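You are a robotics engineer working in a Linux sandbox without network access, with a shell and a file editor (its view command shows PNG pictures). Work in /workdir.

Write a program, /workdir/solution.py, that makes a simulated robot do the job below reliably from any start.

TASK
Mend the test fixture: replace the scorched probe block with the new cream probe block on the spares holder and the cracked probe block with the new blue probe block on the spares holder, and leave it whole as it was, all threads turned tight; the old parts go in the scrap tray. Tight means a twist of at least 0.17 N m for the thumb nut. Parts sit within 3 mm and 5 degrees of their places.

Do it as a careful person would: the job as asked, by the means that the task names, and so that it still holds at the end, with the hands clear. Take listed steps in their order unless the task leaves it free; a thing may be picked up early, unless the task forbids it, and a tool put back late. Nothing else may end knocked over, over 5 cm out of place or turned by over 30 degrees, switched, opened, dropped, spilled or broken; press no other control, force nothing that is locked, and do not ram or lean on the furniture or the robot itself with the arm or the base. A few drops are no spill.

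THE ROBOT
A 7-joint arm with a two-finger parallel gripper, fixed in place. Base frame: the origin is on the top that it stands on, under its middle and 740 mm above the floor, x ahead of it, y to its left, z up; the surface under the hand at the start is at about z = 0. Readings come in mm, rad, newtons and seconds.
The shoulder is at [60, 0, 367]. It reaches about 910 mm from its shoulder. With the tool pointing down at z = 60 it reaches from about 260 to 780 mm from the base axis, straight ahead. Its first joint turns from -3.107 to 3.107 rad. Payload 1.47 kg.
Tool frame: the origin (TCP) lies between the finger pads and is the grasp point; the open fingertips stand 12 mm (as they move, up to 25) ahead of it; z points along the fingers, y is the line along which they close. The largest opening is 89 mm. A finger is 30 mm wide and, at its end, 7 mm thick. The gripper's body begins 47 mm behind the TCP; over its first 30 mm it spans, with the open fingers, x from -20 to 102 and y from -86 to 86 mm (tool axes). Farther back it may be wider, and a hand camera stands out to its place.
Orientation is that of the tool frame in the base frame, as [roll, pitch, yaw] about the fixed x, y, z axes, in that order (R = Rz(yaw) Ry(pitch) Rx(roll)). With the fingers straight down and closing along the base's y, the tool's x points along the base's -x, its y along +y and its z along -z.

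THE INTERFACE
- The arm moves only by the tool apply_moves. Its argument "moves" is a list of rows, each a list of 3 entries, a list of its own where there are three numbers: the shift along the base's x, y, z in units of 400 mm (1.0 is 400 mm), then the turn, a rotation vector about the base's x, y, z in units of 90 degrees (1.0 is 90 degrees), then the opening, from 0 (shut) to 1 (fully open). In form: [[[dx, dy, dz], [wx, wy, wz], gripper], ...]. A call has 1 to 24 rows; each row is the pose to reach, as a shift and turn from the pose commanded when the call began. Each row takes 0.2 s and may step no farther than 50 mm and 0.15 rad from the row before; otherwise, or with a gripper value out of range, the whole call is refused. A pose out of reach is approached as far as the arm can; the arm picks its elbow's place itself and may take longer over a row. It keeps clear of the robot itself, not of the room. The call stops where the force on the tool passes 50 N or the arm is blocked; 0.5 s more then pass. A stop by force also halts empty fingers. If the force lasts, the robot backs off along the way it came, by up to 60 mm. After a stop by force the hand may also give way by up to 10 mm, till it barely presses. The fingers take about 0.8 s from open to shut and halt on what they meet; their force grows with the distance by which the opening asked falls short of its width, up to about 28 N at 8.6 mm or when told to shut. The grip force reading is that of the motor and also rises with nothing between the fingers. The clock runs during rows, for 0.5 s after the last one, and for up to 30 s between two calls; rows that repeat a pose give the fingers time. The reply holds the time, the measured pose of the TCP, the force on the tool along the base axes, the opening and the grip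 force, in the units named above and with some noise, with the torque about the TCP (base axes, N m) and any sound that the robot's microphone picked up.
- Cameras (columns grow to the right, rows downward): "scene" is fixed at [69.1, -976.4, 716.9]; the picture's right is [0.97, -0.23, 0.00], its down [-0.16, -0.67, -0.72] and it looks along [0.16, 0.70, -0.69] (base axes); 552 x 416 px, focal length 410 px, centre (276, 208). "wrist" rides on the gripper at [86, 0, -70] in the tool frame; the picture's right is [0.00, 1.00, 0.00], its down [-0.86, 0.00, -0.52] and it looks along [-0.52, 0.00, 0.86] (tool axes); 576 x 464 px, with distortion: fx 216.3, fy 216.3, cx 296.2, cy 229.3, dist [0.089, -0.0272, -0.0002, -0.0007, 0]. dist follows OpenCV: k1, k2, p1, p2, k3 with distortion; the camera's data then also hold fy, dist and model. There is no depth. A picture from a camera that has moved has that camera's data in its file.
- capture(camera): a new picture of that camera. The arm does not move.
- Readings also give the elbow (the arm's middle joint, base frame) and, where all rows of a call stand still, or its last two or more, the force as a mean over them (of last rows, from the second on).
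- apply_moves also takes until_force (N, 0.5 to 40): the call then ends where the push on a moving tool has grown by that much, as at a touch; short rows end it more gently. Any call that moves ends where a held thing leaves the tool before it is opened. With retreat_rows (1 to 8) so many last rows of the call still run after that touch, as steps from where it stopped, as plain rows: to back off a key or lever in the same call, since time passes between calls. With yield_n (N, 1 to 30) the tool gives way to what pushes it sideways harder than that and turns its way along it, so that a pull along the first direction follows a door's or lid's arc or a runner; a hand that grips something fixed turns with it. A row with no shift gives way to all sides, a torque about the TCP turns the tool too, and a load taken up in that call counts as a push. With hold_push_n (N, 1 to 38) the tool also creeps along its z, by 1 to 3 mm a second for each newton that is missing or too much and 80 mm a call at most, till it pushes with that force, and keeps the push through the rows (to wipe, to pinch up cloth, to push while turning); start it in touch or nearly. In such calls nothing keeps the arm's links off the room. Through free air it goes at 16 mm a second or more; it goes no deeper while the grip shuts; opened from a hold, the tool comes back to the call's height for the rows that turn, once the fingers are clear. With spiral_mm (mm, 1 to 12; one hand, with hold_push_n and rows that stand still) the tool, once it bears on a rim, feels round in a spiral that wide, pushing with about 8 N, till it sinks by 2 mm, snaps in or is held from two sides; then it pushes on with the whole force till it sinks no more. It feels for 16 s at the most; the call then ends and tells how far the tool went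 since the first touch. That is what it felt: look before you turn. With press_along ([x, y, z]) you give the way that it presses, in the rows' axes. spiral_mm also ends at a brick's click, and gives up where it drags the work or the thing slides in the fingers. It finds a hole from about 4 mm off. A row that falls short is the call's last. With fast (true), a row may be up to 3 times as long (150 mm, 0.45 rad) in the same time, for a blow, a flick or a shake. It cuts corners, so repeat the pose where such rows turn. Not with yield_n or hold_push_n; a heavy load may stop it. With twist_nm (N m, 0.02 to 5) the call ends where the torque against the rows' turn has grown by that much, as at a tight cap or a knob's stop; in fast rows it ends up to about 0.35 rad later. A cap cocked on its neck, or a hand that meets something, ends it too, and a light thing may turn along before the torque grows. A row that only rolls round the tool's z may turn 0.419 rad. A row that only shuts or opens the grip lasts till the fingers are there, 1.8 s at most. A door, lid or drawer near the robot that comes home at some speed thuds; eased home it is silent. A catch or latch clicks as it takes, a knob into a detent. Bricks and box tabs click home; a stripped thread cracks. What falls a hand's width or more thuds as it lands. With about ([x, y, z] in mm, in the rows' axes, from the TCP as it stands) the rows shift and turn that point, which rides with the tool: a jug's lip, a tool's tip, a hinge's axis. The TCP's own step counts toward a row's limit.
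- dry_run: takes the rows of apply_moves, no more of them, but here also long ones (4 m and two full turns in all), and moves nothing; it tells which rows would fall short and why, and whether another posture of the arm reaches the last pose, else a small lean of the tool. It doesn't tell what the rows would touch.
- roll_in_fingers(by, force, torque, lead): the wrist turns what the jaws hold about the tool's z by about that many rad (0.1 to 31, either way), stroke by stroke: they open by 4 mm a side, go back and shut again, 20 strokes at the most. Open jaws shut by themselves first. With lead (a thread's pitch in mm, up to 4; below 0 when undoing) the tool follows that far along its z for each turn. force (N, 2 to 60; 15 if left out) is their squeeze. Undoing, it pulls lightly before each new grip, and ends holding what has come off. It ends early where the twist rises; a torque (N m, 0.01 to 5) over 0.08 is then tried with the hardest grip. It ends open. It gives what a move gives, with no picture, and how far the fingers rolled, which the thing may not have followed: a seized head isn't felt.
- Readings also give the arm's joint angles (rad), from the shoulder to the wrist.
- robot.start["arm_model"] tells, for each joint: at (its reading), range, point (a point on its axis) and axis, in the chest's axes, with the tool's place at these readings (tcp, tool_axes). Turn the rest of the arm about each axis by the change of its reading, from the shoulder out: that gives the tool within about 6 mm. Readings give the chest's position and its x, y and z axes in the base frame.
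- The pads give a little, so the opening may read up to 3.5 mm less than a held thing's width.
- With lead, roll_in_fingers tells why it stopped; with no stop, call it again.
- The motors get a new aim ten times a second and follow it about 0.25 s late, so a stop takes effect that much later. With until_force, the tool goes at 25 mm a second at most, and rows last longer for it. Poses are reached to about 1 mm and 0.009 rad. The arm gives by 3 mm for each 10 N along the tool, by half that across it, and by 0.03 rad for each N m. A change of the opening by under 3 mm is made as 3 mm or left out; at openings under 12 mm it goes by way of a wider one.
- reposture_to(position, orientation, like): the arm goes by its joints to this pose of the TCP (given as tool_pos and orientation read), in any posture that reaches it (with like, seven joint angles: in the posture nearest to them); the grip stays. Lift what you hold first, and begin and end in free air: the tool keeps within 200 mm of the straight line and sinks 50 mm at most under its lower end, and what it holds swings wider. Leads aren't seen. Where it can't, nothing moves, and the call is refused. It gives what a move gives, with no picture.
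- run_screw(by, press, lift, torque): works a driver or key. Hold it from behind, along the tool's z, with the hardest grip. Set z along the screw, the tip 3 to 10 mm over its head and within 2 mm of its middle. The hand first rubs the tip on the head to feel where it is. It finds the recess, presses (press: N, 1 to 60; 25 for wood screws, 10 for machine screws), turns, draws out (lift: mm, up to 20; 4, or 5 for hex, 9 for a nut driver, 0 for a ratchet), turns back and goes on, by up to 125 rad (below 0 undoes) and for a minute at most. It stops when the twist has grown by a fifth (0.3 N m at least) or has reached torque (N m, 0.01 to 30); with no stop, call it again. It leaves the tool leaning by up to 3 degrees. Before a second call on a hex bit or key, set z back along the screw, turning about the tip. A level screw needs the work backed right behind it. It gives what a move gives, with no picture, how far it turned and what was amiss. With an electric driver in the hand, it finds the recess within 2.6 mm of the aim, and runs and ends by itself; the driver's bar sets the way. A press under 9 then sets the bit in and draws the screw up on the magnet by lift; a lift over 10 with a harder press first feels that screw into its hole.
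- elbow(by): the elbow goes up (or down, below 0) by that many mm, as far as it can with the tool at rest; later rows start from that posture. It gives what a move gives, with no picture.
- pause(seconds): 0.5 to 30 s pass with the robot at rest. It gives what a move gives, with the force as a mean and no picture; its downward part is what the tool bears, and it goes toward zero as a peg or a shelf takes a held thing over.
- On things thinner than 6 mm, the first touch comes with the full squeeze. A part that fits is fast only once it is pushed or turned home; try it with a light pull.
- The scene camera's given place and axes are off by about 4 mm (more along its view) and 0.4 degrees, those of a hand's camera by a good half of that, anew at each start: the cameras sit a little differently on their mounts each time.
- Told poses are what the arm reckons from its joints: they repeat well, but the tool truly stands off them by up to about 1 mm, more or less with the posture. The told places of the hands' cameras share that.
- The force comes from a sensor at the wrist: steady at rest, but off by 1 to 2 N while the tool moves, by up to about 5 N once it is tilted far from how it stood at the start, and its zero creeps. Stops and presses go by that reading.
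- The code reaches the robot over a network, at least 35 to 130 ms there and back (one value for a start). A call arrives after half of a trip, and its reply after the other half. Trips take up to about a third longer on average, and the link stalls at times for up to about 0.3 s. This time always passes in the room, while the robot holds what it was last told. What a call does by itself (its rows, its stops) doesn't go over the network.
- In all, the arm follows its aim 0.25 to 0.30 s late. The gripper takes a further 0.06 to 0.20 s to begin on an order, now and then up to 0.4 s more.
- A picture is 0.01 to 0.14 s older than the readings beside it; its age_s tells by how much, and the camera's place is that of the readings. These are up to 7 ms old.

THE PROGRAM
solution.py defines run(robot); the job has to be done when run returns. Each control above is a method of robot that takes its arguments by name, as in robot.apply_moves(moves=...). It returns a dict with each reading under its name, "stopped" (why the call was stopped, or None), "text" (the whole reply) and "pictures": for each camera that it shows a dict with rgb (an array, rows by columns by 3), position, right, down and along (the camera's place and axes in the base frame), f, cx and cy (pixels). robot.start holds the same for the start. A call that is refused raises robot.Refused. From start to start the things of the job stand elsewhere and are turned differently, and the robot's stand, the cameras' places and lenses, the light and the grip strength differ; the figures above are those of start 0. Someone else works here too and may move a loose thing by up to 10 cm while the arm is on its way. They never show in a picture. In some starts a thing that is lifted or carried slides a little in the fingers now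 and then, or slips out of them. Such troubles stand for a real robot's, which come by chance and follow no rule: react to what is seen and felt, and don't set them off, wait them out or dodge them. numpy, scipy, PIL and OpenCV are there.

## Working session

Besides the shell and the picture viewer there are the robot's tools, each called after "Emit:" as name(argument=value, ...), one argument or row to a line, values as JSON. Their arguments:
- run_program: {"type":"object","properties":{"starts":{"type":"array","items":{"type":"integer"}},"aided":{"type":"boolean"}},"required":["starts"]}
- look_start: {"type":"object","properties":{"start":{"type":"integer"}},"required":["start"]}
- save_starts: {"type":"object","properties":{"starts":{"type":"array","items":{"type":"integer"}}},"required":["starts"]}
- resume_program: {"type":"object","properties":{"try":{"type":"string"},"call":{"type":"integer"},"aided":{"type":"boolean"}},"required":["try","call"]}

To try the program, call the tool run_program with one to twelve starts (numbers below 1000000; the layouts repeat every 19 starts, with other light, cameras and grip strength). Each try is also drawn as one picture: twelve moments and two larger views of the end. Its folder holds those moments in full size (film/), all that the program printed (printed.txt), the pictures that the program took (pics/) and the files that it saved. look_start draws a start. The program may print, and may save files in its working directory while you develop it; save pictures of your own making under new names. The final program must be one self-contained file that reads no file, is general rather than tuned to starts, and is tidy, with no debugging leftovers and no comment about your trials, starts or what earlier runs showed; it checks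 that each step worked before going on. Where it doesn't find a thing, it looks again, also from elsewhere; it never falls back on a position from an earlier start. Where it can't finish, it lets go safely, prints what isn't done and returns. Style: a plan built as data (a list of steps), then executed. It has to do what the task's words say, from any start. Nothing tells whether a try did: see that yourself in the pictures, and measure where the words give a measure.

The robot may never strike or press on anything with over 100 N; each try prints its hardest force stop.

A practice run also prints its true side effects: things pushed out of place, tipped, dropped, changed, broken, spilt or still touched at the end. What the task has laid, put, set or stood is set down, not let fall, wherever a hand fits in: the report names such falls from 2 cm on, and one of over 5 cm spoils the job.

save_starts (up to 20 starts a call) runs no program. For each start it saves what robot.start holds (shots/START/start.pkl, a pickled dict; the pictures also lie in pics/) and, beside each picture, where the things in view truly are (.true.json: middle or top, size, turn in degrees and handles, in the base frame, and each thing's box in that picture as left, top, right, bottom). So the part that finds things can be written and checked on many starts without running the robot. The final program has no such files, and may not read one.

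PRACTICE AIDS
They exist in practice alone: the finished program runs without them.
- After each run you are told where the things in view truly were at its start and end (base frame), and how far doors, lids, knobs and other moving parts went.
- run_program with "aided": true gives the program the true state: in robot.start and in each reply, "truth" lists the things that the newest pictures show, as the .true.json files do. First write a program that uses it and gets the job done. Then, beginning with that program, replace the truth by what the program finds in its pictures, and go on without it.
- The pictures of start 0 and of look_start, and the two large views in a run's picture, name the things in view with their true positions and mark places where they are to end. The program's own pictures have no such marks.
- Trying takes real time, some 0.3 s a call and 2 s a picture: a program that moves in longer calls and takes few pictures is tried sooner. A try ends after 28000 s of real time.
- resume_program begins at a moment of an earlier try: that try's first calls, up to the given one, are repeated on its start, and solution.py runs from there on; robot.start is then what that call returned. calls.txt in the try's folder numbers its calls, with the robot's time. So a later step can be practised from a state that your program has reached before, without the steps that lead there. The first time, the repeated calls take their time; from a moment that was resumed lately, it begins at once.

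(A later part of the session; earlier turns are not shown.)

```bash
cd /workdir; cat src/a_geometry.py src/b_parts.py src/c_arm.py
```

```text
"""Mend the test fixture: swap its two damaged probe blocks for the new ones.

Lengths are in mm, angles in rad, and poses are 4x4 matrices in the base frame.
The fixture's frame lies on the table under its middle, with x along the row of
pockets toward the blue end and y away from the colour tabs.
"""
import copy
import functools
import itertools

import cv2
import numpy as np
from scipy.spatial.transform import Rotation

UP = np.array([0.0, 0.0, 1.0])


class Trouble(Exception):
    """Something did not work; the step may be tried again from a fresh look."""


# ------------------------------------------------------------------ geometry

def pose(position=(0, 0, 0), turn=(0, 0, 0)):
    """A pose from a position and a rotation vector or matrix."""
    T = np.eye(4)
    turn = np.asarray(turn, float)
    T[:3, :3] = turn if turn.ndim == 2 else cv2.Rodrigues(turn)[0]
    T[:3, 3] = position
    return T


def flat(x, y, z=0.0, yaw=0.0):
    return pose((x, y, z), (0, 0, yaw))


def inv(T):
    return pose(-T[:3, :3].T @ T[:3, 3], T[:3, :3].T)


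def carry(T, points):
    return np.asarray(points, float) @ T[:3, :3].T + T[:3, 3]


def shifted(T, by):
    return pose(by) @ T


def turned(T, turn, about=None):
    """T turned by a base-frame rotation vector about a point (its origin if none)."""
    about = T[:3, 3] if about is None else np.asarray(about, float)
    return pose(about, turn) @ pose(-about) @ T


def turn_between(A, B):
    return Rotation.from_matrix(B[:3, :3] @ A[:3, :3].T).as_rotvec()


def swing(a, b):
    """The smallest rotation vector that takes direction a to direction b."""
    axis = np.cross(a, b)
    return unit(axis) * np.arctan2(norm(axis), np.dot(a, b))


def norm(v):
    return float(np.linalg.norm(v))


def unit(v):
    return np.asarray(v, float) / max(norm(v), 1e-9)


def wrap(angle):
    return (angle + np.pi) % (2 * np.pi) - np.pi


def yaw_of(T):
    return np.arctan2(T[1, 0], T[0, 0])


def tilt_of(T):
    return np.arccos(np.clip(T[2, 2], -1, 1))


def gap(A, B):
    return norm(A[:3, 3] - B[:3, 3])


def nearest(T, turns, like):
    """T after that one of the turns which leaves it most like another pose."""
    return min((T @ turn for turn in turns), key=lambda other: norm(turn_between(other, like)))


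def hand_pose(position, heading, lean=(0, 0, 0)):
    """Fingers down, the camera looking along heading, then leant by a rotation vector."""
    return turned(flat(*position, heading) @ pose(turn=(0, np.pi, 0)), lean)


def rectangle(x0, x1, y0, y1):
    return [(x0, y0), (x1, y0), (x1, y1), (x0, y1)]


def circle(radius, x=0.0, y=0.0, sides=20):
    angles = np.arange(sides) * 2 * np.pi / sides
    return np.c_[x + radius * np.cos(angles), y + radius * np.sin(angles)]


class Prism:
    """A convex upright prism; with no height, a marking on a surface that faces up."""

    def __init__(self, outline, bottom, top, place=np.eye(4)):
        outline = np.array(outline, float)
        n = len(outline)
        along = np.roll(outline, -1, 0) - outline
        sides = np.c_[along[:, 1], -along[:, 0], np.zeros(n)]
        sides /= np.linalg.norm(sides, axis=1)[:, None]
        low, high = np.arange(n), np.arange(n) + n
        self.solid = top > bottom
        self.corners = carry(place, np.r_[np.c_[outline, np.full(n, bottom)],
                                          np.c_[outline, np.full(n, top)]])
        self.normals = np.r_[sides, [UP, -UP]] @ place[:3, :3].T
        self.faces = [[i, (i + 1) % n, (i + 1) % n + n, i + n] for i in low] + [high, low]
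        self.offsets = np.array([m @ self.corners[f[0]] for m, f in zip(self.normals, self.faces)])
        self.edges = [(i + n, (i + 1) % n + n, n, i if self.solid else n) for i in low]
        if self.solid:
            self.edges += [(i, (i + 1) % n, n + 1, i) for i in low]
            self.edges += [(i, i + n, i, (i - 1) % n) for i in low]

    def wire(self):
        return np.r_[self.corners, self.outline_points(20)[0]]

    def distance(self, points):
        """A lower bound of the points' distances; below zero inside."""
        return (points @ self.normals.T - self.offsets).max(-1)

    def hides(self, points, eye, margin=-0.3):
        """Whether the prism, grown by the margin, stands between the points and the eye."""
        out = points @ self.normals.T - self.offsets - margin
        rate = (eye - points) @ self.normals.T
        t = -out / np.where(np.abs(rate) < 1e-9, 1e-9, rate)
        enter = np.where(rate < 0, t, 0).max(1)
        leave = np.where(rate >= 0, t, 1).min(1)
        return np.maximum(enter, 0) < np.minimum(leave, 1)

    def outline_points(self, spacing):
        """Points along the edges: place, direction, and the two faces that meet there."""
        rows = []
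        for i, j, a, b in self.edges:
            step = self.corners[j] - self.corners[i]
            count = max(1, round(norm(step) / spacing))
            rows += [(*(self.corners[i] + step * (k + 0.5) / count), *unit(step), a, b)
                     for k in range(count)]
        rows = np.array(rows)
        return rows[:, :3], rows[:, 3:6], rows[:, 6:].astype(int)


def box(x0, x1, y0, y1, z0, z1):
    return Prism(rectangle(min(x0, x1), max(x0, x1), min(y0, y1), max(y0, y1)), z0, z1)


def skin(prisms, spacing):
    """Points over the prisms' edges and faces, for clearance checks."""
    points = []
    for prism in prisms:
        points += [prism.corners, prism.outline_points(spacing)[0],
                   [prism.corners[face].mean(0) for face in prism.faces]]
    return np.concatenate(points)


def clearance(points, obstacles):
    """The least distance from the points to obstacles given as (pose, prism)."""
    return min(prism.distance(carry(inv(T), points)).min() for T, prism in obstacles)


# ----------------------------------------------------------------- the parts

class Shape:
    """Prisms that move as one, with points along their edges to fit pictures by."""

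    def __init__(self, prisms, spacing, radius=0.0):
        self.radius = radius
        self.solids = [prism for prism in prisms if prism.solid]
        parts = [prism.outline_points(spacing) for prism in prisms]
        self.points = np.concatenate([part[0] for part in parts])
        self.directions = np.concatenate([part[1] for part in parts])
        self.sides = np.concatenate([prism.normals[part[2]] for prism, part in zip(prisms, parts)])
        cosine = (self.sides[:, 0] * self.sides[:, 1]).sum(1)
        self.rounded = (cosine > 0.9) & (cosine < 0.999)
        self.corners = np.concatenate([prism.corners for prism in self.solids])
        self.skin = skin(self.solids, 3 * spacing)
        self.probes = 0.93 * self.skin[::len(self.skin) // 50 + 1]

    def at(self, T):
        return [(T, prism) for prism in self.solids]

    def seen_points(self, eye, outline):
        """The edge points as they appear from the eye, given the radius the edges are rounded to."""
        middle, across = self.sides.sum(1), np.cross(self.directions, eye - self.points)
        bulge = np.where(outline[:, None], across * (across * middle).sum(1)[:, None], middle)
        bulge /= np.linalg.norm(bulge, axis=1)[:, None] + 1e-9
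        return self.points + self.radius * (bulge - 2 * middle / (middle ** 2).sum(1)[:, None])


def marking(x, y, half_x, half_y, z):
    return box(x - half_x, x + half_x, y - half_y, y + half_y, z, z)


def turns(axis, count):
    return [pose(turn=np.eye(3)[axis] * 2 * np.pi * k / count) for k in range(count)]


POCKETS = (-60, -20, 20, 60)
STUDS = (-112, 112)
DECK_TOP, RIM_TOP, PLATE_TOP, STUD_TOP = 34, 42, 64, 76
TAB_Y = -36
TRAY_FLOOR = 4
PITCH = 1.0

TABLE = (np.eye(4), box(-2000, 2000, -2000, 2000, -100, 0))
DECK = Shape([box(-129, 129, -49, 49, 31.5, DECK_TOP)]
             + [marking(x, TAB_Y, 10.1, 4.1, DECK_TOP) for x in POCKETS], 4)
FIXTURE = ([box(-131, 131, -51, 51, 0, DECK_TOP), box(-152, 152, -11, 11, 0, 6),
            box(-75, 75, -25.5, 25.5, DECK_TOP, RIM_TOP)]
           + [Prism(circle(radius, x, sides=8), DECK_TOP, top)
              for x in STUDS for radius, top in ((7, 56), (3.5, STUD_TOP))])
TRAY = Shape([box(-64, 64, -54, 54, 0, 35)], 6, 1.0)
TRAY_WALLS = ([box(side * 61, side * 65, -55, 55, 0, 35) for side in (-1, 1)]
              + [box(-65, 65, side * 51, side * 55, 0, 35) for side in (-1, 1)])
LEAFLET_FACE = Shape([Prism(rectangle(-210, 210, 0, 297), -0.5, 0.5, pose(turn=(1.103, 0, 0)))], 10)
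LEAFLET = Prism([(-2, 0), (195, 0), (195, 268), (132, 268)], -212, 212,
                pose(turn=np.array([[0, 0, 1], [1, 0, 0], [0, 1, 0]])))
SIDEWAYS = pose(turn=(np.pi / 2, 0, 0))
QUARTERS = turns(1, 4)


class Kind:
    """What is known of a kind of part, in a frame at the middle of what the fingers grip."""

    def __init__(self, shape, seat, grips, depths, rests, lies, twins, spins, pins=()):
        self.shape = shape
        self.seat = seat        # its height in the fixture
        self.grips = grips      # (turn that takes y to the closing line, width, cost)
        self.depths = depths    # how far the fingertips may pass its middle, best first
        self.rests = rests      # the ways it can be set down, upright first
        self.lies = lies        # the ways it may be found lying, but for its twins
        self.twins = twins      # turns that leave it looking nearly the same
        self.spins = spins      # turns that change nothing
        self.pins = np.array(pins, float).reshape(-1, 3)
        self.solids = shape.solids + ([box(-6, 6, -13, 13, 11, 22)] if len(pins) else [])
        self.skin = skin(self.solids, 8)
        self.size = np.linalg.norm(shape.corners, axis=1).max()

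    def lowest(self, T):
        return carry(T, self.skin)[:, 2].min()

    def resting(self, turn, x, y, ground=0.0):
        return shifted(turn, (x, y, ground - self.lowest(turn)))


def block_kind(outline, pin_rows):
    return Kind(Shape([Prism(outline, -11, 11)], 2.5, 1.0), seat=45,
                grips=[(turn, *grip) for turn, grip in zip(turns(2, 4), [(44, 0), (22, 0.7)] * 2)],
                depths=(1, -2, -4.5, -7),
                rests=QUARTERS + [SIDEWAYS, inv(SIDEWAYS)], lies=turns(1, 16)[:4] + [QUARTERS[2], SIDEWAYS],
                twins=[a @ b for a in QUARTERS for b in turns(2, 2)], spins=turns(2, 1),
                pins=list(itertools.product((-4, 4), pin_rows, (13, 16, 19))))


BLOCKS = {"cream": block_kind([(-11, -22), (11, -22), (11, 16), (5, 22), (-11, 22)], (-11, -3.7, 3.7, 11)),
          "blue": block_kind([(-11, -22), (11, -22), (11, 22), (-5, 22), (-11, 16)], (-9, 0, 9))}
PLATE = Kind(Shape([box(-126, 126, -25, 25, -4, 4)] + [marking(x, 0, 7.8, 14.8, 4) for x in POCKETS], 4),
             seat=60, grips=[(turn, 50, 0) for turn in turns(2, 2)], depths=(2, 0),
             rests=turns(0, 1), lies=turns(0, 1), twins=turns(0, 1), spins=turns(2, 2))
NUT = Kind(Shape([Prism(circle(12), -5, 5), Prism(circle(7), -10, -5), Prism(circle(3.1), 5, 5)], 4),
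           seat=74, grips=[(turn, 24, 0) for turn in turns(2, 12)], depths=(6.5, 3, 0, -3),
           rests=QUARTERS[:3], lies=turns(1, 8)[:5], twins=turns(1, 2), spins=turns(2, 12))


# ------------------------------------------------------------------- the arm

FULL_OPENING = 88.8
STROKE = 4.0
SHOULDER = np.array([60.0, 0.0])
WRIST_CAMERA = np.array([86.0, 0.0, -70.0])
STAND = [(np.eye(4), prism) for prism in (
    box(-150, 140, -140, 212, 0, 102),
    Prism(circle(68, *SHOULDER, sides=12), 100, 430),
    Prism(circle(40, -120, 168, sides=8), 100, 900))]
HAND_BODY = [box(-22, 22, -86, 86, -100, -47), box(-40, 40, -55, 55, -150, -62),
             box(58, 104, -25, 25, -105, -47), box(30, 80, -15, 15, -165, -100),
             box(-72, -35, -28, 28, -165, -95), box(-50, 50, -50, 50, -300, -150)]
HAND_BODY_SKIN = skin(HAND_BODY, 25)


def tip_depth(opening):
    """How far the fingertips stand ahead of the TCP."""
    return float(np.interp(opening, (0, 12, 24, 32, 44, 50, 58, 70, 89),
                           (24.6, 25.4, 25.3, 24.9, 23.7, 23.1, 21.6, 18.9, 12.3)))


def fingers(opening):
    tip, half = tip_depth(opening), opening / 2
    steps = ((15, 6.5, 18, 0), (15, 11, 40, 18), (18, 17, 52, 40), (18, 36, 72, 52))
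    return [box(-x, x, side * half, side * (half + thick), tip - back, tip - front)
            for x, thick, back, front in steps for side in (-1, 1)]


@functools.lru_cache(maxsize=64)
def hand_skin(opening):
    return np.r_[skin(fingers(opening), 8), HAND_BODY_SKIN]


def bearing_of(position):
    return np.arctan2(position[1] - SHOULDER[1], position[0] - SHOULDER[0])


def split_hand_pose(T):
    """Heading and lean, as hand_pose takes them."""
    lean = swing(-UP, T[:3, 2])
    upright = turned(T, -lean)
    return np.arctan2(-upright[1, 0], -upright[0, 0]), lean


class Arm:
    """Moves the tool through absolute poses and keeps the latest readings."""

    def __init__(self, robot):
        self.robot = robot
        self.reading = robot.start
        self.opening = min(FULL_OPENING, self.width)
        model, chest = robot.start["arm_model"], np.array(robot.start["chest position"])
        self.rest, self.limits = np.array(model["at"]), np.array(model["range"])
        self.axes = np.array([unit(axis) for axis in model["axis"]])
        self.pivots = np.array(model["point"]) + chest
        self.rest_pose = pose(np.array(model["tcp"]) + chest, np.array(model["tool_axes"]).T)
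        self.missed = []
        self.resync()

    @property
    def tool(self):
        turn = Rotation.from_euler("xyz", self.reading["orientation"]).as_matrix()
        return pose(self.reading["tool_pos"], turn)

    @property
    def width(self):
        return self.reading["gripper_width"]

    @property
    def joints(self):
        return np.array(self.reading["joint angles"])

    def resync(self):
        """Take the measured pose as the commanded one; later readings refine it."""
        self.aim, self.trust = self.tool, 1

    def chain(self, q):
        """The tool's pose and the joints' axes and pivots at the given joint angles."""
        link, axes, pivots = np.eye(4), [], []
        for axis, pivot, angle in zip(self.axes, self.pivots, q - self.rest):
            axes.append(link[:3, :3] @ axis)
            pivots.append(carry(link, pivot))
            link = link @ pose(pivot, axis * angle) @ pose(-pivot)
        return link @ self.rest_pose, np.array(axes), np.array(pivots)

    def joints_for(self, T):
        """Joint angles for a pose with the elbow up, or None if it is out of reach."""
        bearing = bearing_of(T[:3, 3])
        q = np.array([bearing, 0.3, 0, 2.1, 0, 0.8, wrap(bearing - split_hand_pose(T)[0] - np.pi)])
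        free = [0, 1, 3, 4, 5, 6]
        for _ in range(30):
            tool, axes, pivots = self.chain(q)
            error = np.r_[T[:3, 3] - tool[:3, 3], 200 * turn_between(tool, T)]
            if np.abs(error).max() < 1:
                q[6] = wrap(q[6])
                return q if q[3] > 0.7 else None
            J = np.c_[np.cross(axes, tool[:3, 3] - pivots), 200 * axes][free].T
            step = np.linalg.solve(J.T @ J + 100 * np.eye(6), J.T @ error)
            q[free] += step / max(1, np.abs(step).max() / 0.4)
            q[:6] = np.clip(q[:6], self.limits[:6, 0] + 0.03, self.limits[:6, 1] - 0.03)
        return None

    def reaches(self, T):
        if any(gap(T, miss) < 40 and norm(turn_between(T, miss)) < 0.25 for miss in self.missed):
            return False
        q = self.joints_for(T)
        return q is not None and abs(q[6]) < 2.95

    def rows(self, poses):
        return [[((T[:3, 3] - self.aim[:3, 3]) / 400).tolist(),
                 (turn_between(self.aim, T) / (np.pi / 2)).tolist(),
                 float(self.opening / FULL_OPENING)] for T in poses]

    def follow(self, poses, **options):
        """Go through the poses; returns why the arm stopped short, or None."""
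        for first in range(0, len(poses), 20):
            part = poses[first:first + 20]
            self.reading = self.robot.apply_moves(moves=self.rows(part), **options)
            if self.reading["stopped"] or gap(self.tool, part[-1]) > 8 or "hold_push_n" in options:
                self.resync()
                return self.reading["stopped"] or "it ended elsewhere"
            self.aim = part[-1]
        self.trust += 1
        self.aim = turned(shifted(self.aim, (self.tool - self.aim)[:3, 3] / self.trust),
                          turn_between(self.aim, self.tool) / self.trust)
        return None

    def line_to(self, goal, step):
        shift, turn = goal[:3, 3] - self.aim[:3, 3], turn_between(self.aim, goal)
        count = int(max(norm(shift) / step, norm(turn) / 0.12)) + 1
        return [shifted(turned(self.aim, turn * k / count), shift * k / count)
                for k in range(1, count + 1)]

    def go(self, poses):
        """A move through free air that has to arrive."""
        stop = self.follow(poses + poses[-1:])
        if stop:
            if "force" not in stop and "left the tool" not in stop:
                self.missed.append(poses[-1])
            raise Trouble(f"a move did not arrive: {stop}")

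    def move(self, goal, step=20):
        self.go(self.line_to(goal, step))

    def feel(self, goal, force, slack, step=3):
        """Go straight toward the goal; False if something stops the tool more than slack short.

        The force reading wavers in motion, so a stop counts only when it comes twice at one place.
        """
        short = np.inf
        while gap(self.tool, goal) < short - 1.5:
            short = gap(self.tool, goal)
            stop = self.follow(self.line_to(goal, step) + [goal], until_force=force)
            if stop and "left the tool" in stop:
                raise Trouble("the part left the fingers")
            if not stop or gap(self.tool, goal) < slack:
                return True
        return False

    def set_opening(self, opening):
        self.opening = min(opening, FULL_OPENING)
        self.follow([self.aim] * 3)

    def call(self, control, **arguments):
        """Use one of the robot's own routines."""
        self.reading = getattr(self.robot, control)(**arguments)
        self.resync()
        return self.reading

    def stroke(self, place, sense, torque):
        """Wind the open hand back about the vertical through a place, then grip and turn.

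        The stroke stays well inside the wrist's range. Returns why it ended early, if it did.
        """
        start = hand_pose(place, bearing_of(place) - np.pi + sense * STROKE / 2)
        legs = self.legs_through([(start, 0)])
        if legs is None:
            raise Trouble("the hand cannot wind back")
        self.go(legs[0])
        self.call("roll_in_fingers", by=sense * STROKE, force=20, torque=torque, lead=sense * PITCH)
        self.opening = self.width
        return self.reading["stopped"] or ""

    def sweep(self, start, goal, roll, inward):
        """Poses that swing round the shoulder to the goal, and the wrist's roll there.

        Midway the hand is drawn in by up to the given distance.
        """
        def coordinates(T):
            heading, lean = split_hand_pose(T)
            radius = norm(T[:2, 3] - SHOULDER)
            return np.array([radius, bearing_of(T[:3, 3]), T[2, 3], heading, *lean])

        joints = self.joints_for(goal)
        if joints is None:
            return None, roll
        a = coordinates(start)
        change = coordinates(goal) - a
        unwound = change[1] - (joints[6] - roll)
        change[3] = unwound + wrap(change[3] - unwound)
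        length = norm([abs(change[0]) + np.pi * inward, change[1] * (a[0] + max(change[0], 0)), change[2]])
        count = int(max(length / 35, (abs(change[3]) + norm(change[4:])) / 0.13)) + 1
        poses = []
        for k in range(1, count + 1):
            radius, bearing, z, heading, *lean = a + change * k / count
            radius -= np.clip(radius - 250, 0, inward) * np.sin(np.pi * k / count)
            xy = SHOULDER + radius * np.array([np.cos(bearing), np.sin(bearing)])
            poses.append(hand_pose((*xy, z), heading, lean))
        return poses, joints[6]

    def legs_through(self, stops):
        """The legs from here through stops given as (pose, inward), or None if out of reach."""
        legs, start, roll = [], self.aim, self.joints[6]
        for stop, inward in stops:
            leg, roll = self.sweep(start, stop, roll, inward)
            start = stop
            if leg is None:
                return None
            legs.append(leg)
        return legs

    def raise_elbow(self):
        bearing = bearing_of(self.aim[:3, 3])
        aside = (np.array(self.reading["elbow"][:2]) - SHOULDER) @ (-np.sin(bearing), np.cos(bearing))
        if abs(aside) > 70:
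            self.call("elbow", by=200)
```

```bash
cd /workdir; cat src/d_vision.py src/e_finding.py
```

```text
# -------------------------------------------------------------------- vision

# Ranges of log(red/green), log(blue/green) and log brightness, each less that of the mat.
COLOURS = {"mat": ((-0.2, 0.06), (-0.12, 0.09), (-1.0, 0.6)),
           "cream": ((0.065, 0.3), (-0.4, 0.005), (-1.0, 1.0)),
           "scorched": ((0.065, 0.35), (-0.4, 0.015), (-1.9, 0.5)),
           "blue": ((-2.0, 0.02), (0.2, 2.0), (-2.0, 0.6)),
           "red": ((0.36, 3.0), (-0.08, 0.5), (-2.0, 0.6)),
           "orange": ((0.3, 1.5), (-3.0, -0.13), (-1.5, 0.6)),
           "paper": ((0.06, 0.3), (-0.2, 0.12), (-0.45, 1.0)),
           "pale": ((0.06, 0.25), (-0.02, 0.12), (-0.45, 1.0))}


def told_camera(picture):
    axes = np.array([picture["right"], picture["down"], picture["along"]], float).T
    return pose(picture["position"], Rotation.from_matrix(axes).as_matrix())


class View:
    """One picture and the pose it was taken from; the hand's own image is masked out."""

    def __init__(self, picture, camera, tool=None, opening=0):
        self.rgb = cv2.GaussianBlur(picture["rgb"].astype(np.float32), (0, 0), 0.6)
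        self.camera = camera
        self.focal = np.array([picture["f"], picture.get("fy", picture["f"])])
        self.centre = np.array([picture["cx"], picture["cy"]])
        self.dist = np.array(picture.get("dist", np.zeros(5)), float)
        self.open = np.ones(self.rgb.shape[:2], np.float32)
        if tool is not None:
            for prism in fingers(opening):
                self.mask_out(tool, prism)
            self.open[int(self.project(carry(tool, (30, 0, -49)))[1]):] = 0
        self.open = cv2.erode(self.open, np.ones((5, 5)), borderValue=0)
        logs = np.log(cv2.GaussianBlur(self.rgb, (0, 0), 0.6) + 4)
        tones = np.dstack([logs[..., 0] - logs[..., 1], logs[..., 2] - logs[..., 1], logs.mean(2)])
        red, blue, bright = cv2.split(tones)
        green = (red + blue < -0.12) & (red > -0.35) & (red < -0.03) & (blue > -0.22) & (bright > 4.2)
        green &= self.open > 0
        self.tones = tones - (np.median(tones[green], 0) if green.mean() > 0.02 else (-0.11, -0.07, 5.1))
        self.fields = {}

    def field(self, colour):
        """How much each pixel is of a colour, from 0 to 1."""
        if colour not in self.fields:
            low, high = np.array(COLOURS[colour]).T
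            inside = np.minimum(self.tones - low, high - self.tones) / (0.05, 0.04, 0.2)
            self.fields[colour] = np.clip(0.5 + inside.min(2), 0, 1).astype(np.float32) * self.open
        return self.fields[colour]

    def sample(self, colour, points, unseen=0.4):
        """How much the picture is of a colour at places in the room."""
        pixels = self.project(points)
        return self.read(self.field(colour), pixels) + unseen * (1 - self.read(self.open, pixels))

    def without(self, solids):
        """The same view with the images of some solids masked out."""
        view = copy.copy(self)
        view.open, view.fields = self.open.copy(), {}
        for T, prism in solids:
            view.mask_out(T, prism)
        return view

    def blobs(self, colour):
        """Middles and areas of the patches of a colour."""
        mask = (self.field(colour) > 0.6).astype(np.uint8)
        mask = cv2.morphologyEx(mask, cv2.MORPH_OPEN, np.ones((3, 3)))
        mask = cv2.morphologyEx(mask, cv2.MORPH_CLOSE, np.ones((3, 3)))
        _, _, stats, middles = cv2.connectedComponentsWithStats(mask)
        return list(zip(middles[1:], stats[1:, cv2.CC_STAT_AREA]))

    def area_of(self, corners):
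        return cv2.contourArea(cv2.convexHull(self.project(corners).astype(np.float32)))

    @property
    def eye(self):
        return self.camera[:3, 3]

    def project(self, points):
        local = carry(inv(self.camera), points)
        xy = local[..., :2] / np.maximum(local[..., 2:], 1e-3)
        x, y = xy[..., 0], xy[..., 1]
        k1, k2, p1, p2, k3 = self.dist
        r = np.minimum(x * x + y * y, 3.0)
        radial = 1 + r * (k1 + r * (k2 + r * k3))
        bent = np.stack([x * radial + 2 * p1 * x * y + p2 * (r + 2 * x * x),
                         y * radial + 2 * p2 * x * y + p1 * (r + 2 * y * y)], -1)
        return np.clip(bent * self.focal + self.centre, -3000, 3000)

    def ray(self, pixel):
        xy = cv2.undistortPoints(((np.array(pixel, float) - self.centre) / self.focal)[None, None],
                                 np.eye(3), self.dist)[0, 0]
        return self.camera[:3, :3] @ unit([*xy, 1])

    def point_at(self, pixel, height):
        ray = self.ray(pixel)
        return self.eye + ray * (height - self.eye[2]) / min(ray[2], -0.05)

    def mask_out(self, T, prism):
        """Leave out the image of a solid, as far as it lies in front of the camera."""
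        points = carry(T, prism.wire)
        local = carry(inv(self.camera), points)
        pixels = self.project(points[local[:, 2] > 0.3 * np.linalg.norm(local, axis=1)])
        if len(pixels):
            cv2.fillConvexPoly(self.open, cv2.convexHull(np.round(pixels * 16).astype(np.int32)), 0, shift=4)

    @staticmethod
    def read(image, pixels):
        """The image at fractional pixels, given as an array of any shape by 2."""
        flat_pixels = np.asarray(pixels, np.float32).reshape(-1, 2)
        grid = np.pad(flat_pixels, ((0, -len(flat_pixels) % 256 or 256), (0, 0))).reshape(-1, 256, 2)
        values = cv2.remap(image, grid, None, cv2.INTER_LINEAR)
        values = values.reshape(-1, *image.shape[2:])[:len(flat_pixels)]
        return values.reshape(np.shape(pixels)[:-1] + image.shape[2:])

    def match(self, shape, T, reach, field=None, hiders=()):
        """Find the shape's edges near where T puts them; with a field, its silhouette in that.

        Gives for each edge point its place, how it moves across the edge (px per mm),
        how far off the picture's edge is (px), and how clear that edge is (0 to 1).
        """
        eye = carry(inv(T), self.eye)
        facing = np.einsum("nkj,nj->nk", shape.sides, eye - shape.points) > 0
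        outline = facing[:, 0] != facing[:, 1]
        keep = outline if field is not None else np.where(shape.rounded, outline, facing.any(1))
        if len(shape.solids) > 1:
            for prism in shape.solids:
                keep = keep & ~prism.hides(shape.points, eye)
        points = carry(T, shape.seen_points(eye, outline))
        for place, prism in hiders:
            back = inv(place)
            keep = keep & ~prism.hides(carry(back, points), carry(back, self.eye), 0.7)
        pixels = self.project(points)
        keep = keep & (self.read(self.open, pixels) > 0.99)
        points, pixels = points[keep], pixels[keep]
        rates = (self.project(points[:, None] + 0.1 * np.eye(3)) - pixels[:, None]) / 0.1
        tangent = np.einsum("nj,njk->nk", shape.directions[keep] @ T[:3, :3].T, rates)
        across = tangent[:, ::-1] * (1, -1) / np.linalg.norm(tangent + 1e-9, axis=1)[:, None]
        slope = np.einsum("njk,nk->nj", rates, across)
        outward = np.where((shape.sides[keep].sum(1) @ T[:3, :3].T * slope).sum(1) < 0, -1, 1)
        across, slope = across * outward[:, None], slope * outward[:, None]

        steps = np.arange(-reach - 1, reach + 1.01, 0.5)
        line = pixels[:, None] + across[:, None] * steps[:, None]
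        if field is None:
            colours = self.read(self.rgb, line)
            strength = (np.linalg.norm(colours[:, 2:] - colours[:, :-2], axis=2)
                        / (4 + 0.06 * colours[:, 1:-1].mean(2)))
        else:
            values = self.read(field, line)
            strength = (values[:, :-2] - values[:, 2:]) / 0.15
        left, middle, right = strength[:, :-2], strength[:, 1:-1], strength[:, 2:]
        peaks = (middle >= left) & (middle > right) & (self.read(self.open, line[:, 2:-2]) > 0)
        merit = np.sqrt(np.maximum(middle, 0)) * peaks * np.exp(-(steps[2:-2] / reach) ** 2)
        rows, best = np.arange(len(points)), merit.argmax(1)
        a, b, c = left[rows, best], middle[rows, best], right[rows, best]
        offset = steps[2:-2][best] + 0.25 * (a - c) / np.minimum(a - 2 * b + c, -1e-6)
        clear = np.clip((b - 0.25) / 0.75, 0, 1) * (merit[rows, best] > 0)
        return points, slope, np.where(clear > 0, offset, 0), clear


FREE = np.array([30, 30, 30, 0.5, 0.5, 0.5])
LYING = np.array([30, 30, 1e-3, 1e-5, 1e-5, 0.5])
ON_STUD = np.array([0.1, 0.1, 10, 1e-3, 1e-3, 1e-3])
GRIPPED = np.array([0.3, 0.2, 0.3, 0.003, 0.005, 0.003])
SLIDING = np.array([3, 0.3, 3, 0.003, 0.1, 0.003])


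def adjust(J, offset, clear, reach, freedom, moved):
    """The robust least-squares step onto the found edges, and the share that then agrees."""
    step = np.zeros(len(freedom))
    for _ in range(3):
        weights = clear / (1 + ((offset - J @ step) / max(0.4, reach / 3)) ** 2) ** 2
        step = np.linalg.solve(J.T * weights @ J + np.diag(freedom ** -2.0),
                               J.T * weights @ offset - moved / freedom ** 2)
    return step, float(np.mean(clear * np.exp(-(offset - J @ step) ** 2 / 1.5)))


def fit(shape, T, views, reaches, freedom=FREE, colour=None, hiders=(), axes=np.eye(3)):
    """Refine a pose by the edges (or the silhouette in a colour) in several views.

    Freedom says how far T may be off along and about the axes.
    Returns the pose and the share of the edges that agree with it.
    """
    moved = np.zeros(6)
    for reach in reaches:
        found = [view.match(shape, T, reach, colour and view.field(colour), hiders) for view in views]
        points, slope, offset, clear = map(np.concatenate, zip(*found))
        if len(points) < 8:
            return T, 0.0
        J = np.c_[slope @ axes, np.cross(points - T[:3, 3], slope) @ axes]
        step, share = adjust(J, offset, clear, reach, freedom, moved)
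        T, moved = shifted(turned(T, axes @ step[3:]), axes @ step[:3]), moved + step
    return T, share


def calibrate(parts, F, views):
    """Fit the fixture's pose and the error of the wrist camera's mount together.

    Parts are (shape, pose in the fixture). Returns both and the share of agreeing edges.
    """
    freedom, mount = np.r_[LYING, 2.5, 2.5, 2.5, 0.006, 0.006, 0.006], np.eye(4)
    cameras, views = [view.camera for view in views], [copy.copy(view) for view in views]
    for reach in (10, 8, 6, 4, 3, 2, 2, 1.5, 1.5):
        found = []
        for view, camera in zip(views, cameras):
            view.camera = camera @ mount
        for view, (shape, place) in itertools.product(views, parts):
            hiders = [solid for other, at in parts if other is not shape for solid in other.at(F @ at)]
            points, slope, offset, clear = view.match(shape, F @ place, reach, hiders=hiders)
            columns = []
            for frame, sign in ((F, 1), (view.camera, -1)):
                local, along = carry(inv(frame), points), sign * slope @ frame[:3, :3]
                columns += [along, np.cross(local, along)]
            found.append((np.hstack(columns), offset, clear))
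        J, offset, clear = map(np.concatenate, zip(*found))
        moved = np.r_[np.zeros(6), mount[:3, 3], turn_between(np.eye(4), mount)]
        step, share = adjust(J, offset, clear, reach, freedom, moved)
        F, mount = F @ pose(step[:3], step[3:6]), mount @ pose(step[6:9], step[9:])
    return F, mount, share


# ------------------------------------------------------------ finding things

def coverage(shape, poses, views, colour):
    """For each pose, how much of the shape would lie on its colour."""
    poses = np.asarray(poses)
    points = shape.probes @ poses[:, :3, :3].transpose(0, 2, 1) + poses[:, None, :3, 3]
    return np.mean([view.sample(colour, points).mean(1) for view in views], 0)


def pose_grid(T, xs, ys, yaws):
    """Copies of T, turned about the vertical and shifted along the table."""
    shifts = np.zeros((len(xs) * len(ys), 4, 4))
    shifts[:, :2, 3] = list(itertools.product(xs, ys))
    return np.concatenate([turned(T, UP * yaw) + shifts for yaw in yaws])


def spots_of(shape, colour, view, height):
    """Places at a height where the view shows a patch of the shape's colour and size."""
    spots = [(view.point_at(pixel, height), area) for pixel, area in view.blobs(colour)]
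    return [spot for spot, area in spots
            if norm(spot[:2]) < 950 and 0.2 < area / view.area_of(shape.corners + spot) < 2.2]


def closed_fixture():
    return ([(DECK, np.eye(4)), (PLATE.shape, flat(0, 0, PLATE.seat))]
            + [(NUT.shape, flat(x, 0, NUT.seat)) for x in STUDS])


def find_fixture(view):
    """The closed fixture's rough pose, either way round: two nuts with the plate between."""
    strip = [(x, y, PLATE_TOP) for x in (-85, -40, 0, 40, 85) for y in (-12, 0, 12)]
    around = [(x, y, 0) for x in (-100, -50, 0, 50, 100) for y in (-130, -90, 90, 130)]
    best, found = 0.5, None
    for a, b in itertools.combinations(spots_of(NUT.shape, "red", view, NUT.seat), 2):
        F = flat(*(a + b)[:2] / 2, 0, np.arctan2(*(b - a)[1::-1]))
        score = np.sqrt(view.sample("paper", carry(F, strip)).mean()
                        * view.sample("mat", carry(F, around)).mean())
        if abs(norm(b - a) - 2 * STUDS[1]) < 14 and score > best:
            best, found = score, F
    return found


def find_leaflet(views, F):
    """The pose of the leaflet's front edge on either side of the fixture, or None."""
    poses = np.concatenate([F @ side @ pose_grid(np.eye(4), range(-240, 241, 24), range(70, 340, 16),
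                                                 np.arange(-0.56, 0.57, 0.08)) for side in turns(2, 2)])
    scores = coverage(LEAFLET_FACE, poses, views, "paper")
    poses = poses[np.argsort(-scores)[:300]]
    front = np.array([(x, -20, 0) for x in range(-200, 201, 40)])
    scores = np.sort(-scores)[:300] - 0.3 * np.array(
        [np.mean([view.sample("mat", carry(T, front)) for view in views]) for T in poses])
    T, share = max((fit(LEAFLET_FACE, T, views, (16, 10, 6, 4, 4), LYING, "paper")
                    for T in poses[np.argsort(scores)[:20:5]]), key=lambda result: result[1])
    return T if share > 0.2 else None


def refit_tray(T, views):
    return fit(TRAY, T, views, (24, 16, 10, 6, 4, 3), LYING, "orange")


def find_tray(views, spots=()):
    """The tray's pose, either way round, near an orange patch or one of the spots; or None."""
    spots = spots_of(TRAY, "orange", views[-1], 18) + list(spots)
    if not spots:
        return None
    steps, yaws = range(-48, 49, 8), np.arange(18) * np.pi / 18
    poses = np.concatenate([pose_grid(flat(*spot[:2]), steps, steps, yaws) for spot in spots])
    T = poses[coverage(TRAY, poses, views, "orange").argmax()]
    T, share = max((refit_tray(T @ turn, views) for turn in turns(2, 8)[:4]), key=lambda result: result[1])
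    return T if share > 0.3 else None


def refit_held(shape, T, tool, view):
    """The pose of a held part: near T, unless a slide or turn in the fingers fits far better."""
    axes = tool[:3, :3]
    kept = fit(shape, T, [view], (3, 2, 1.5), GRIPPED, axes=axes)
    if kept[1] > 0.8:
        return kept
    seeds = [shifted(turned(T, turn * axes[:, 1]), axes @ (x, 0, z))
             for x, z, turn in itertools.product((0, -5, 5), (0, 4, 8), (0, -0.2, 0.2))]
    slid = max((fit(shape, seed, [view], (5, 4, 3, 2, 1.5), SLIDING, axes=axes) for seed in seeds),
               key=lambda result: result[1])
    return slid if slid[1] > kept[1] + 0.15 else kept


def red_marks(T, views):
    """How much of a block's top is marked red, in square mm."""
    top = carry(T, list(itertools.product(range(-10, 11), range(-21, 22), [11])))
    return max(view.sample("red", top, unseen=0).sum() for view in views)


def pin_evidence(kind, T, views, hiders):
    """Above zero where the picture is busy at the pins' places, below where it is plain."""
    pins, evidence = carry(T, kind.pins), []
    for view in views:
        seen = view.read(view.open, view.project(pins)) > 0.99
        for place, prism in kind.shape.at(T) + list(hiders):
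            seen &= ~prism.hides(carry(inv(place), pins), carry(inv(place), view.eye))
        patch = view.read(view.rgb, view.project(pins)[:, None] + circle(1.8, sides=8))
        evidence += list(seen * (np.minimum(np.linalg.norm(patch.std(1), axis=1) / 14, 1) - 0.5))
    return np.mean(evidence) if evidence else 0.0


class Search:
    """Looks for the pose of a part that may lie in any way, in a few views of it."""

    def __init__(self, kind, colour, views, look_alikes, things, chance):
        self.kind, self.colour, self.views, self.things, self.chance = kind, colour, views, things, chance
        self.masked = [view.without(look_alikes) for view in views]

    def best_covering(self, poses, count):
        return poses[np.argsort(-coverage(self.kind.shape, poses, self.masked, self.colour))[:count]]

    def lying_at(self, spot, ground):
        """For each way of lying on the ground, the likeliest pose near a spot."""
        steps, yaws = np.linspace(-0.5, 0.5, 9) * self.kind.size, np.arange(24) * np.pi / 12
        return [self.best_covering(pose_grid(self.kind.resting(lie, *spot[:2], ground), steps, steps, yaws), 1)[0]
                for lie in self.kind.lies]

    def sunk(self, T, points):
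        """A penalty for points of the part that would be deep in other things."""
        return max(0, -3 - clearance(carry(T, points), self.things + [TABLE])) / 20

    def refined(self, seed, freedom=FREE / 3):
        """(score, share of agreeing edges, pose) for the best fit near a seed."""
        shape = self.kind.shape
        T = fit(shape, seed, self.masked, (10, 7, 5, 3), freedom, self.colour, self.things)[0]
        T, share = fit(shape, T, self.views, (4, 3, 2, 2), freedom, hiders=self.things)
        return share + 0.5 * coverage(shape, [T], self.masked, self.colour)[0] - self.sunk(T, shape.skin), share, T

    def outline(self, seeds):
        """The best fit from the seeds; while it is poor, the better ones are jostled and fitted again."""
        results = [self.refined(seed, freedom) for seed in seeds for freedom in (LYING, FREE / 3)]
        results.sort(key=lambda result: -result[0])
        spread = np.repeat((6, 12 / self.kind.size), 3)
        for _ in range(4):
            if results[0][1] > 0.8:
                break
            for _, _, T in results[:4]:
                jostled = np.array([shifted(turned(T, step[3:]), step[:3])
                                    for step in spread * self.chance.normal(size=(150, 6))])
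                results += map(self.refined, self.best_covering(jostled, 5))
            results.sort(key=lambda result: -result[0])
        return results[0][2]

    def settled(self, T):
        """The pose laid flat on the mat if it nearly is so."""
        axis = T[:3, np.abs(T[2, :3]).argmax()]
        level = self.kind.resting(turned(T, swing(axis * np.sign(axis[2]), UP)), 0, 0)
        if np.abs(carry(level, self.kind.shape.corners) - carry(T, self.kind.shape.corners)).max() > 2.5:
            return T
        return fit(self.kind.shape, level, self.views, (3, 2, 1.5), LYING, hiders=self.things)[0]

    def result(self, seeds):
        """The pose, the share of edges that agree, and its lead over poses that look alike."""
        kind, T, rated = self.kind, self.outline(seeds), []
        for twin in kind.twins:
            other, share = fit(kind.shape, T @ twin, self.views, (3, 2, 1.5, 1.5), FREE / 6, hiders=self.things)
            pins = pin_evidence(kind, other, self.views, self.things)
            rated.append((share + 0.3 * pins - self.sunk(other, kind.skin), share, other))
        rated.sort(key=lambda result: -result[0])
        score, share, T = rated[0]
        keyed = tilt_of(T) < 0.8 and len(kind.pins)
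        rivals = [rival for rival, _, other in rated[1:] if keyed or other[:3, 2] @ T[:3, 2] < 0.7]
        return self.settled(T), share, score - max(rivals, default=0)
```

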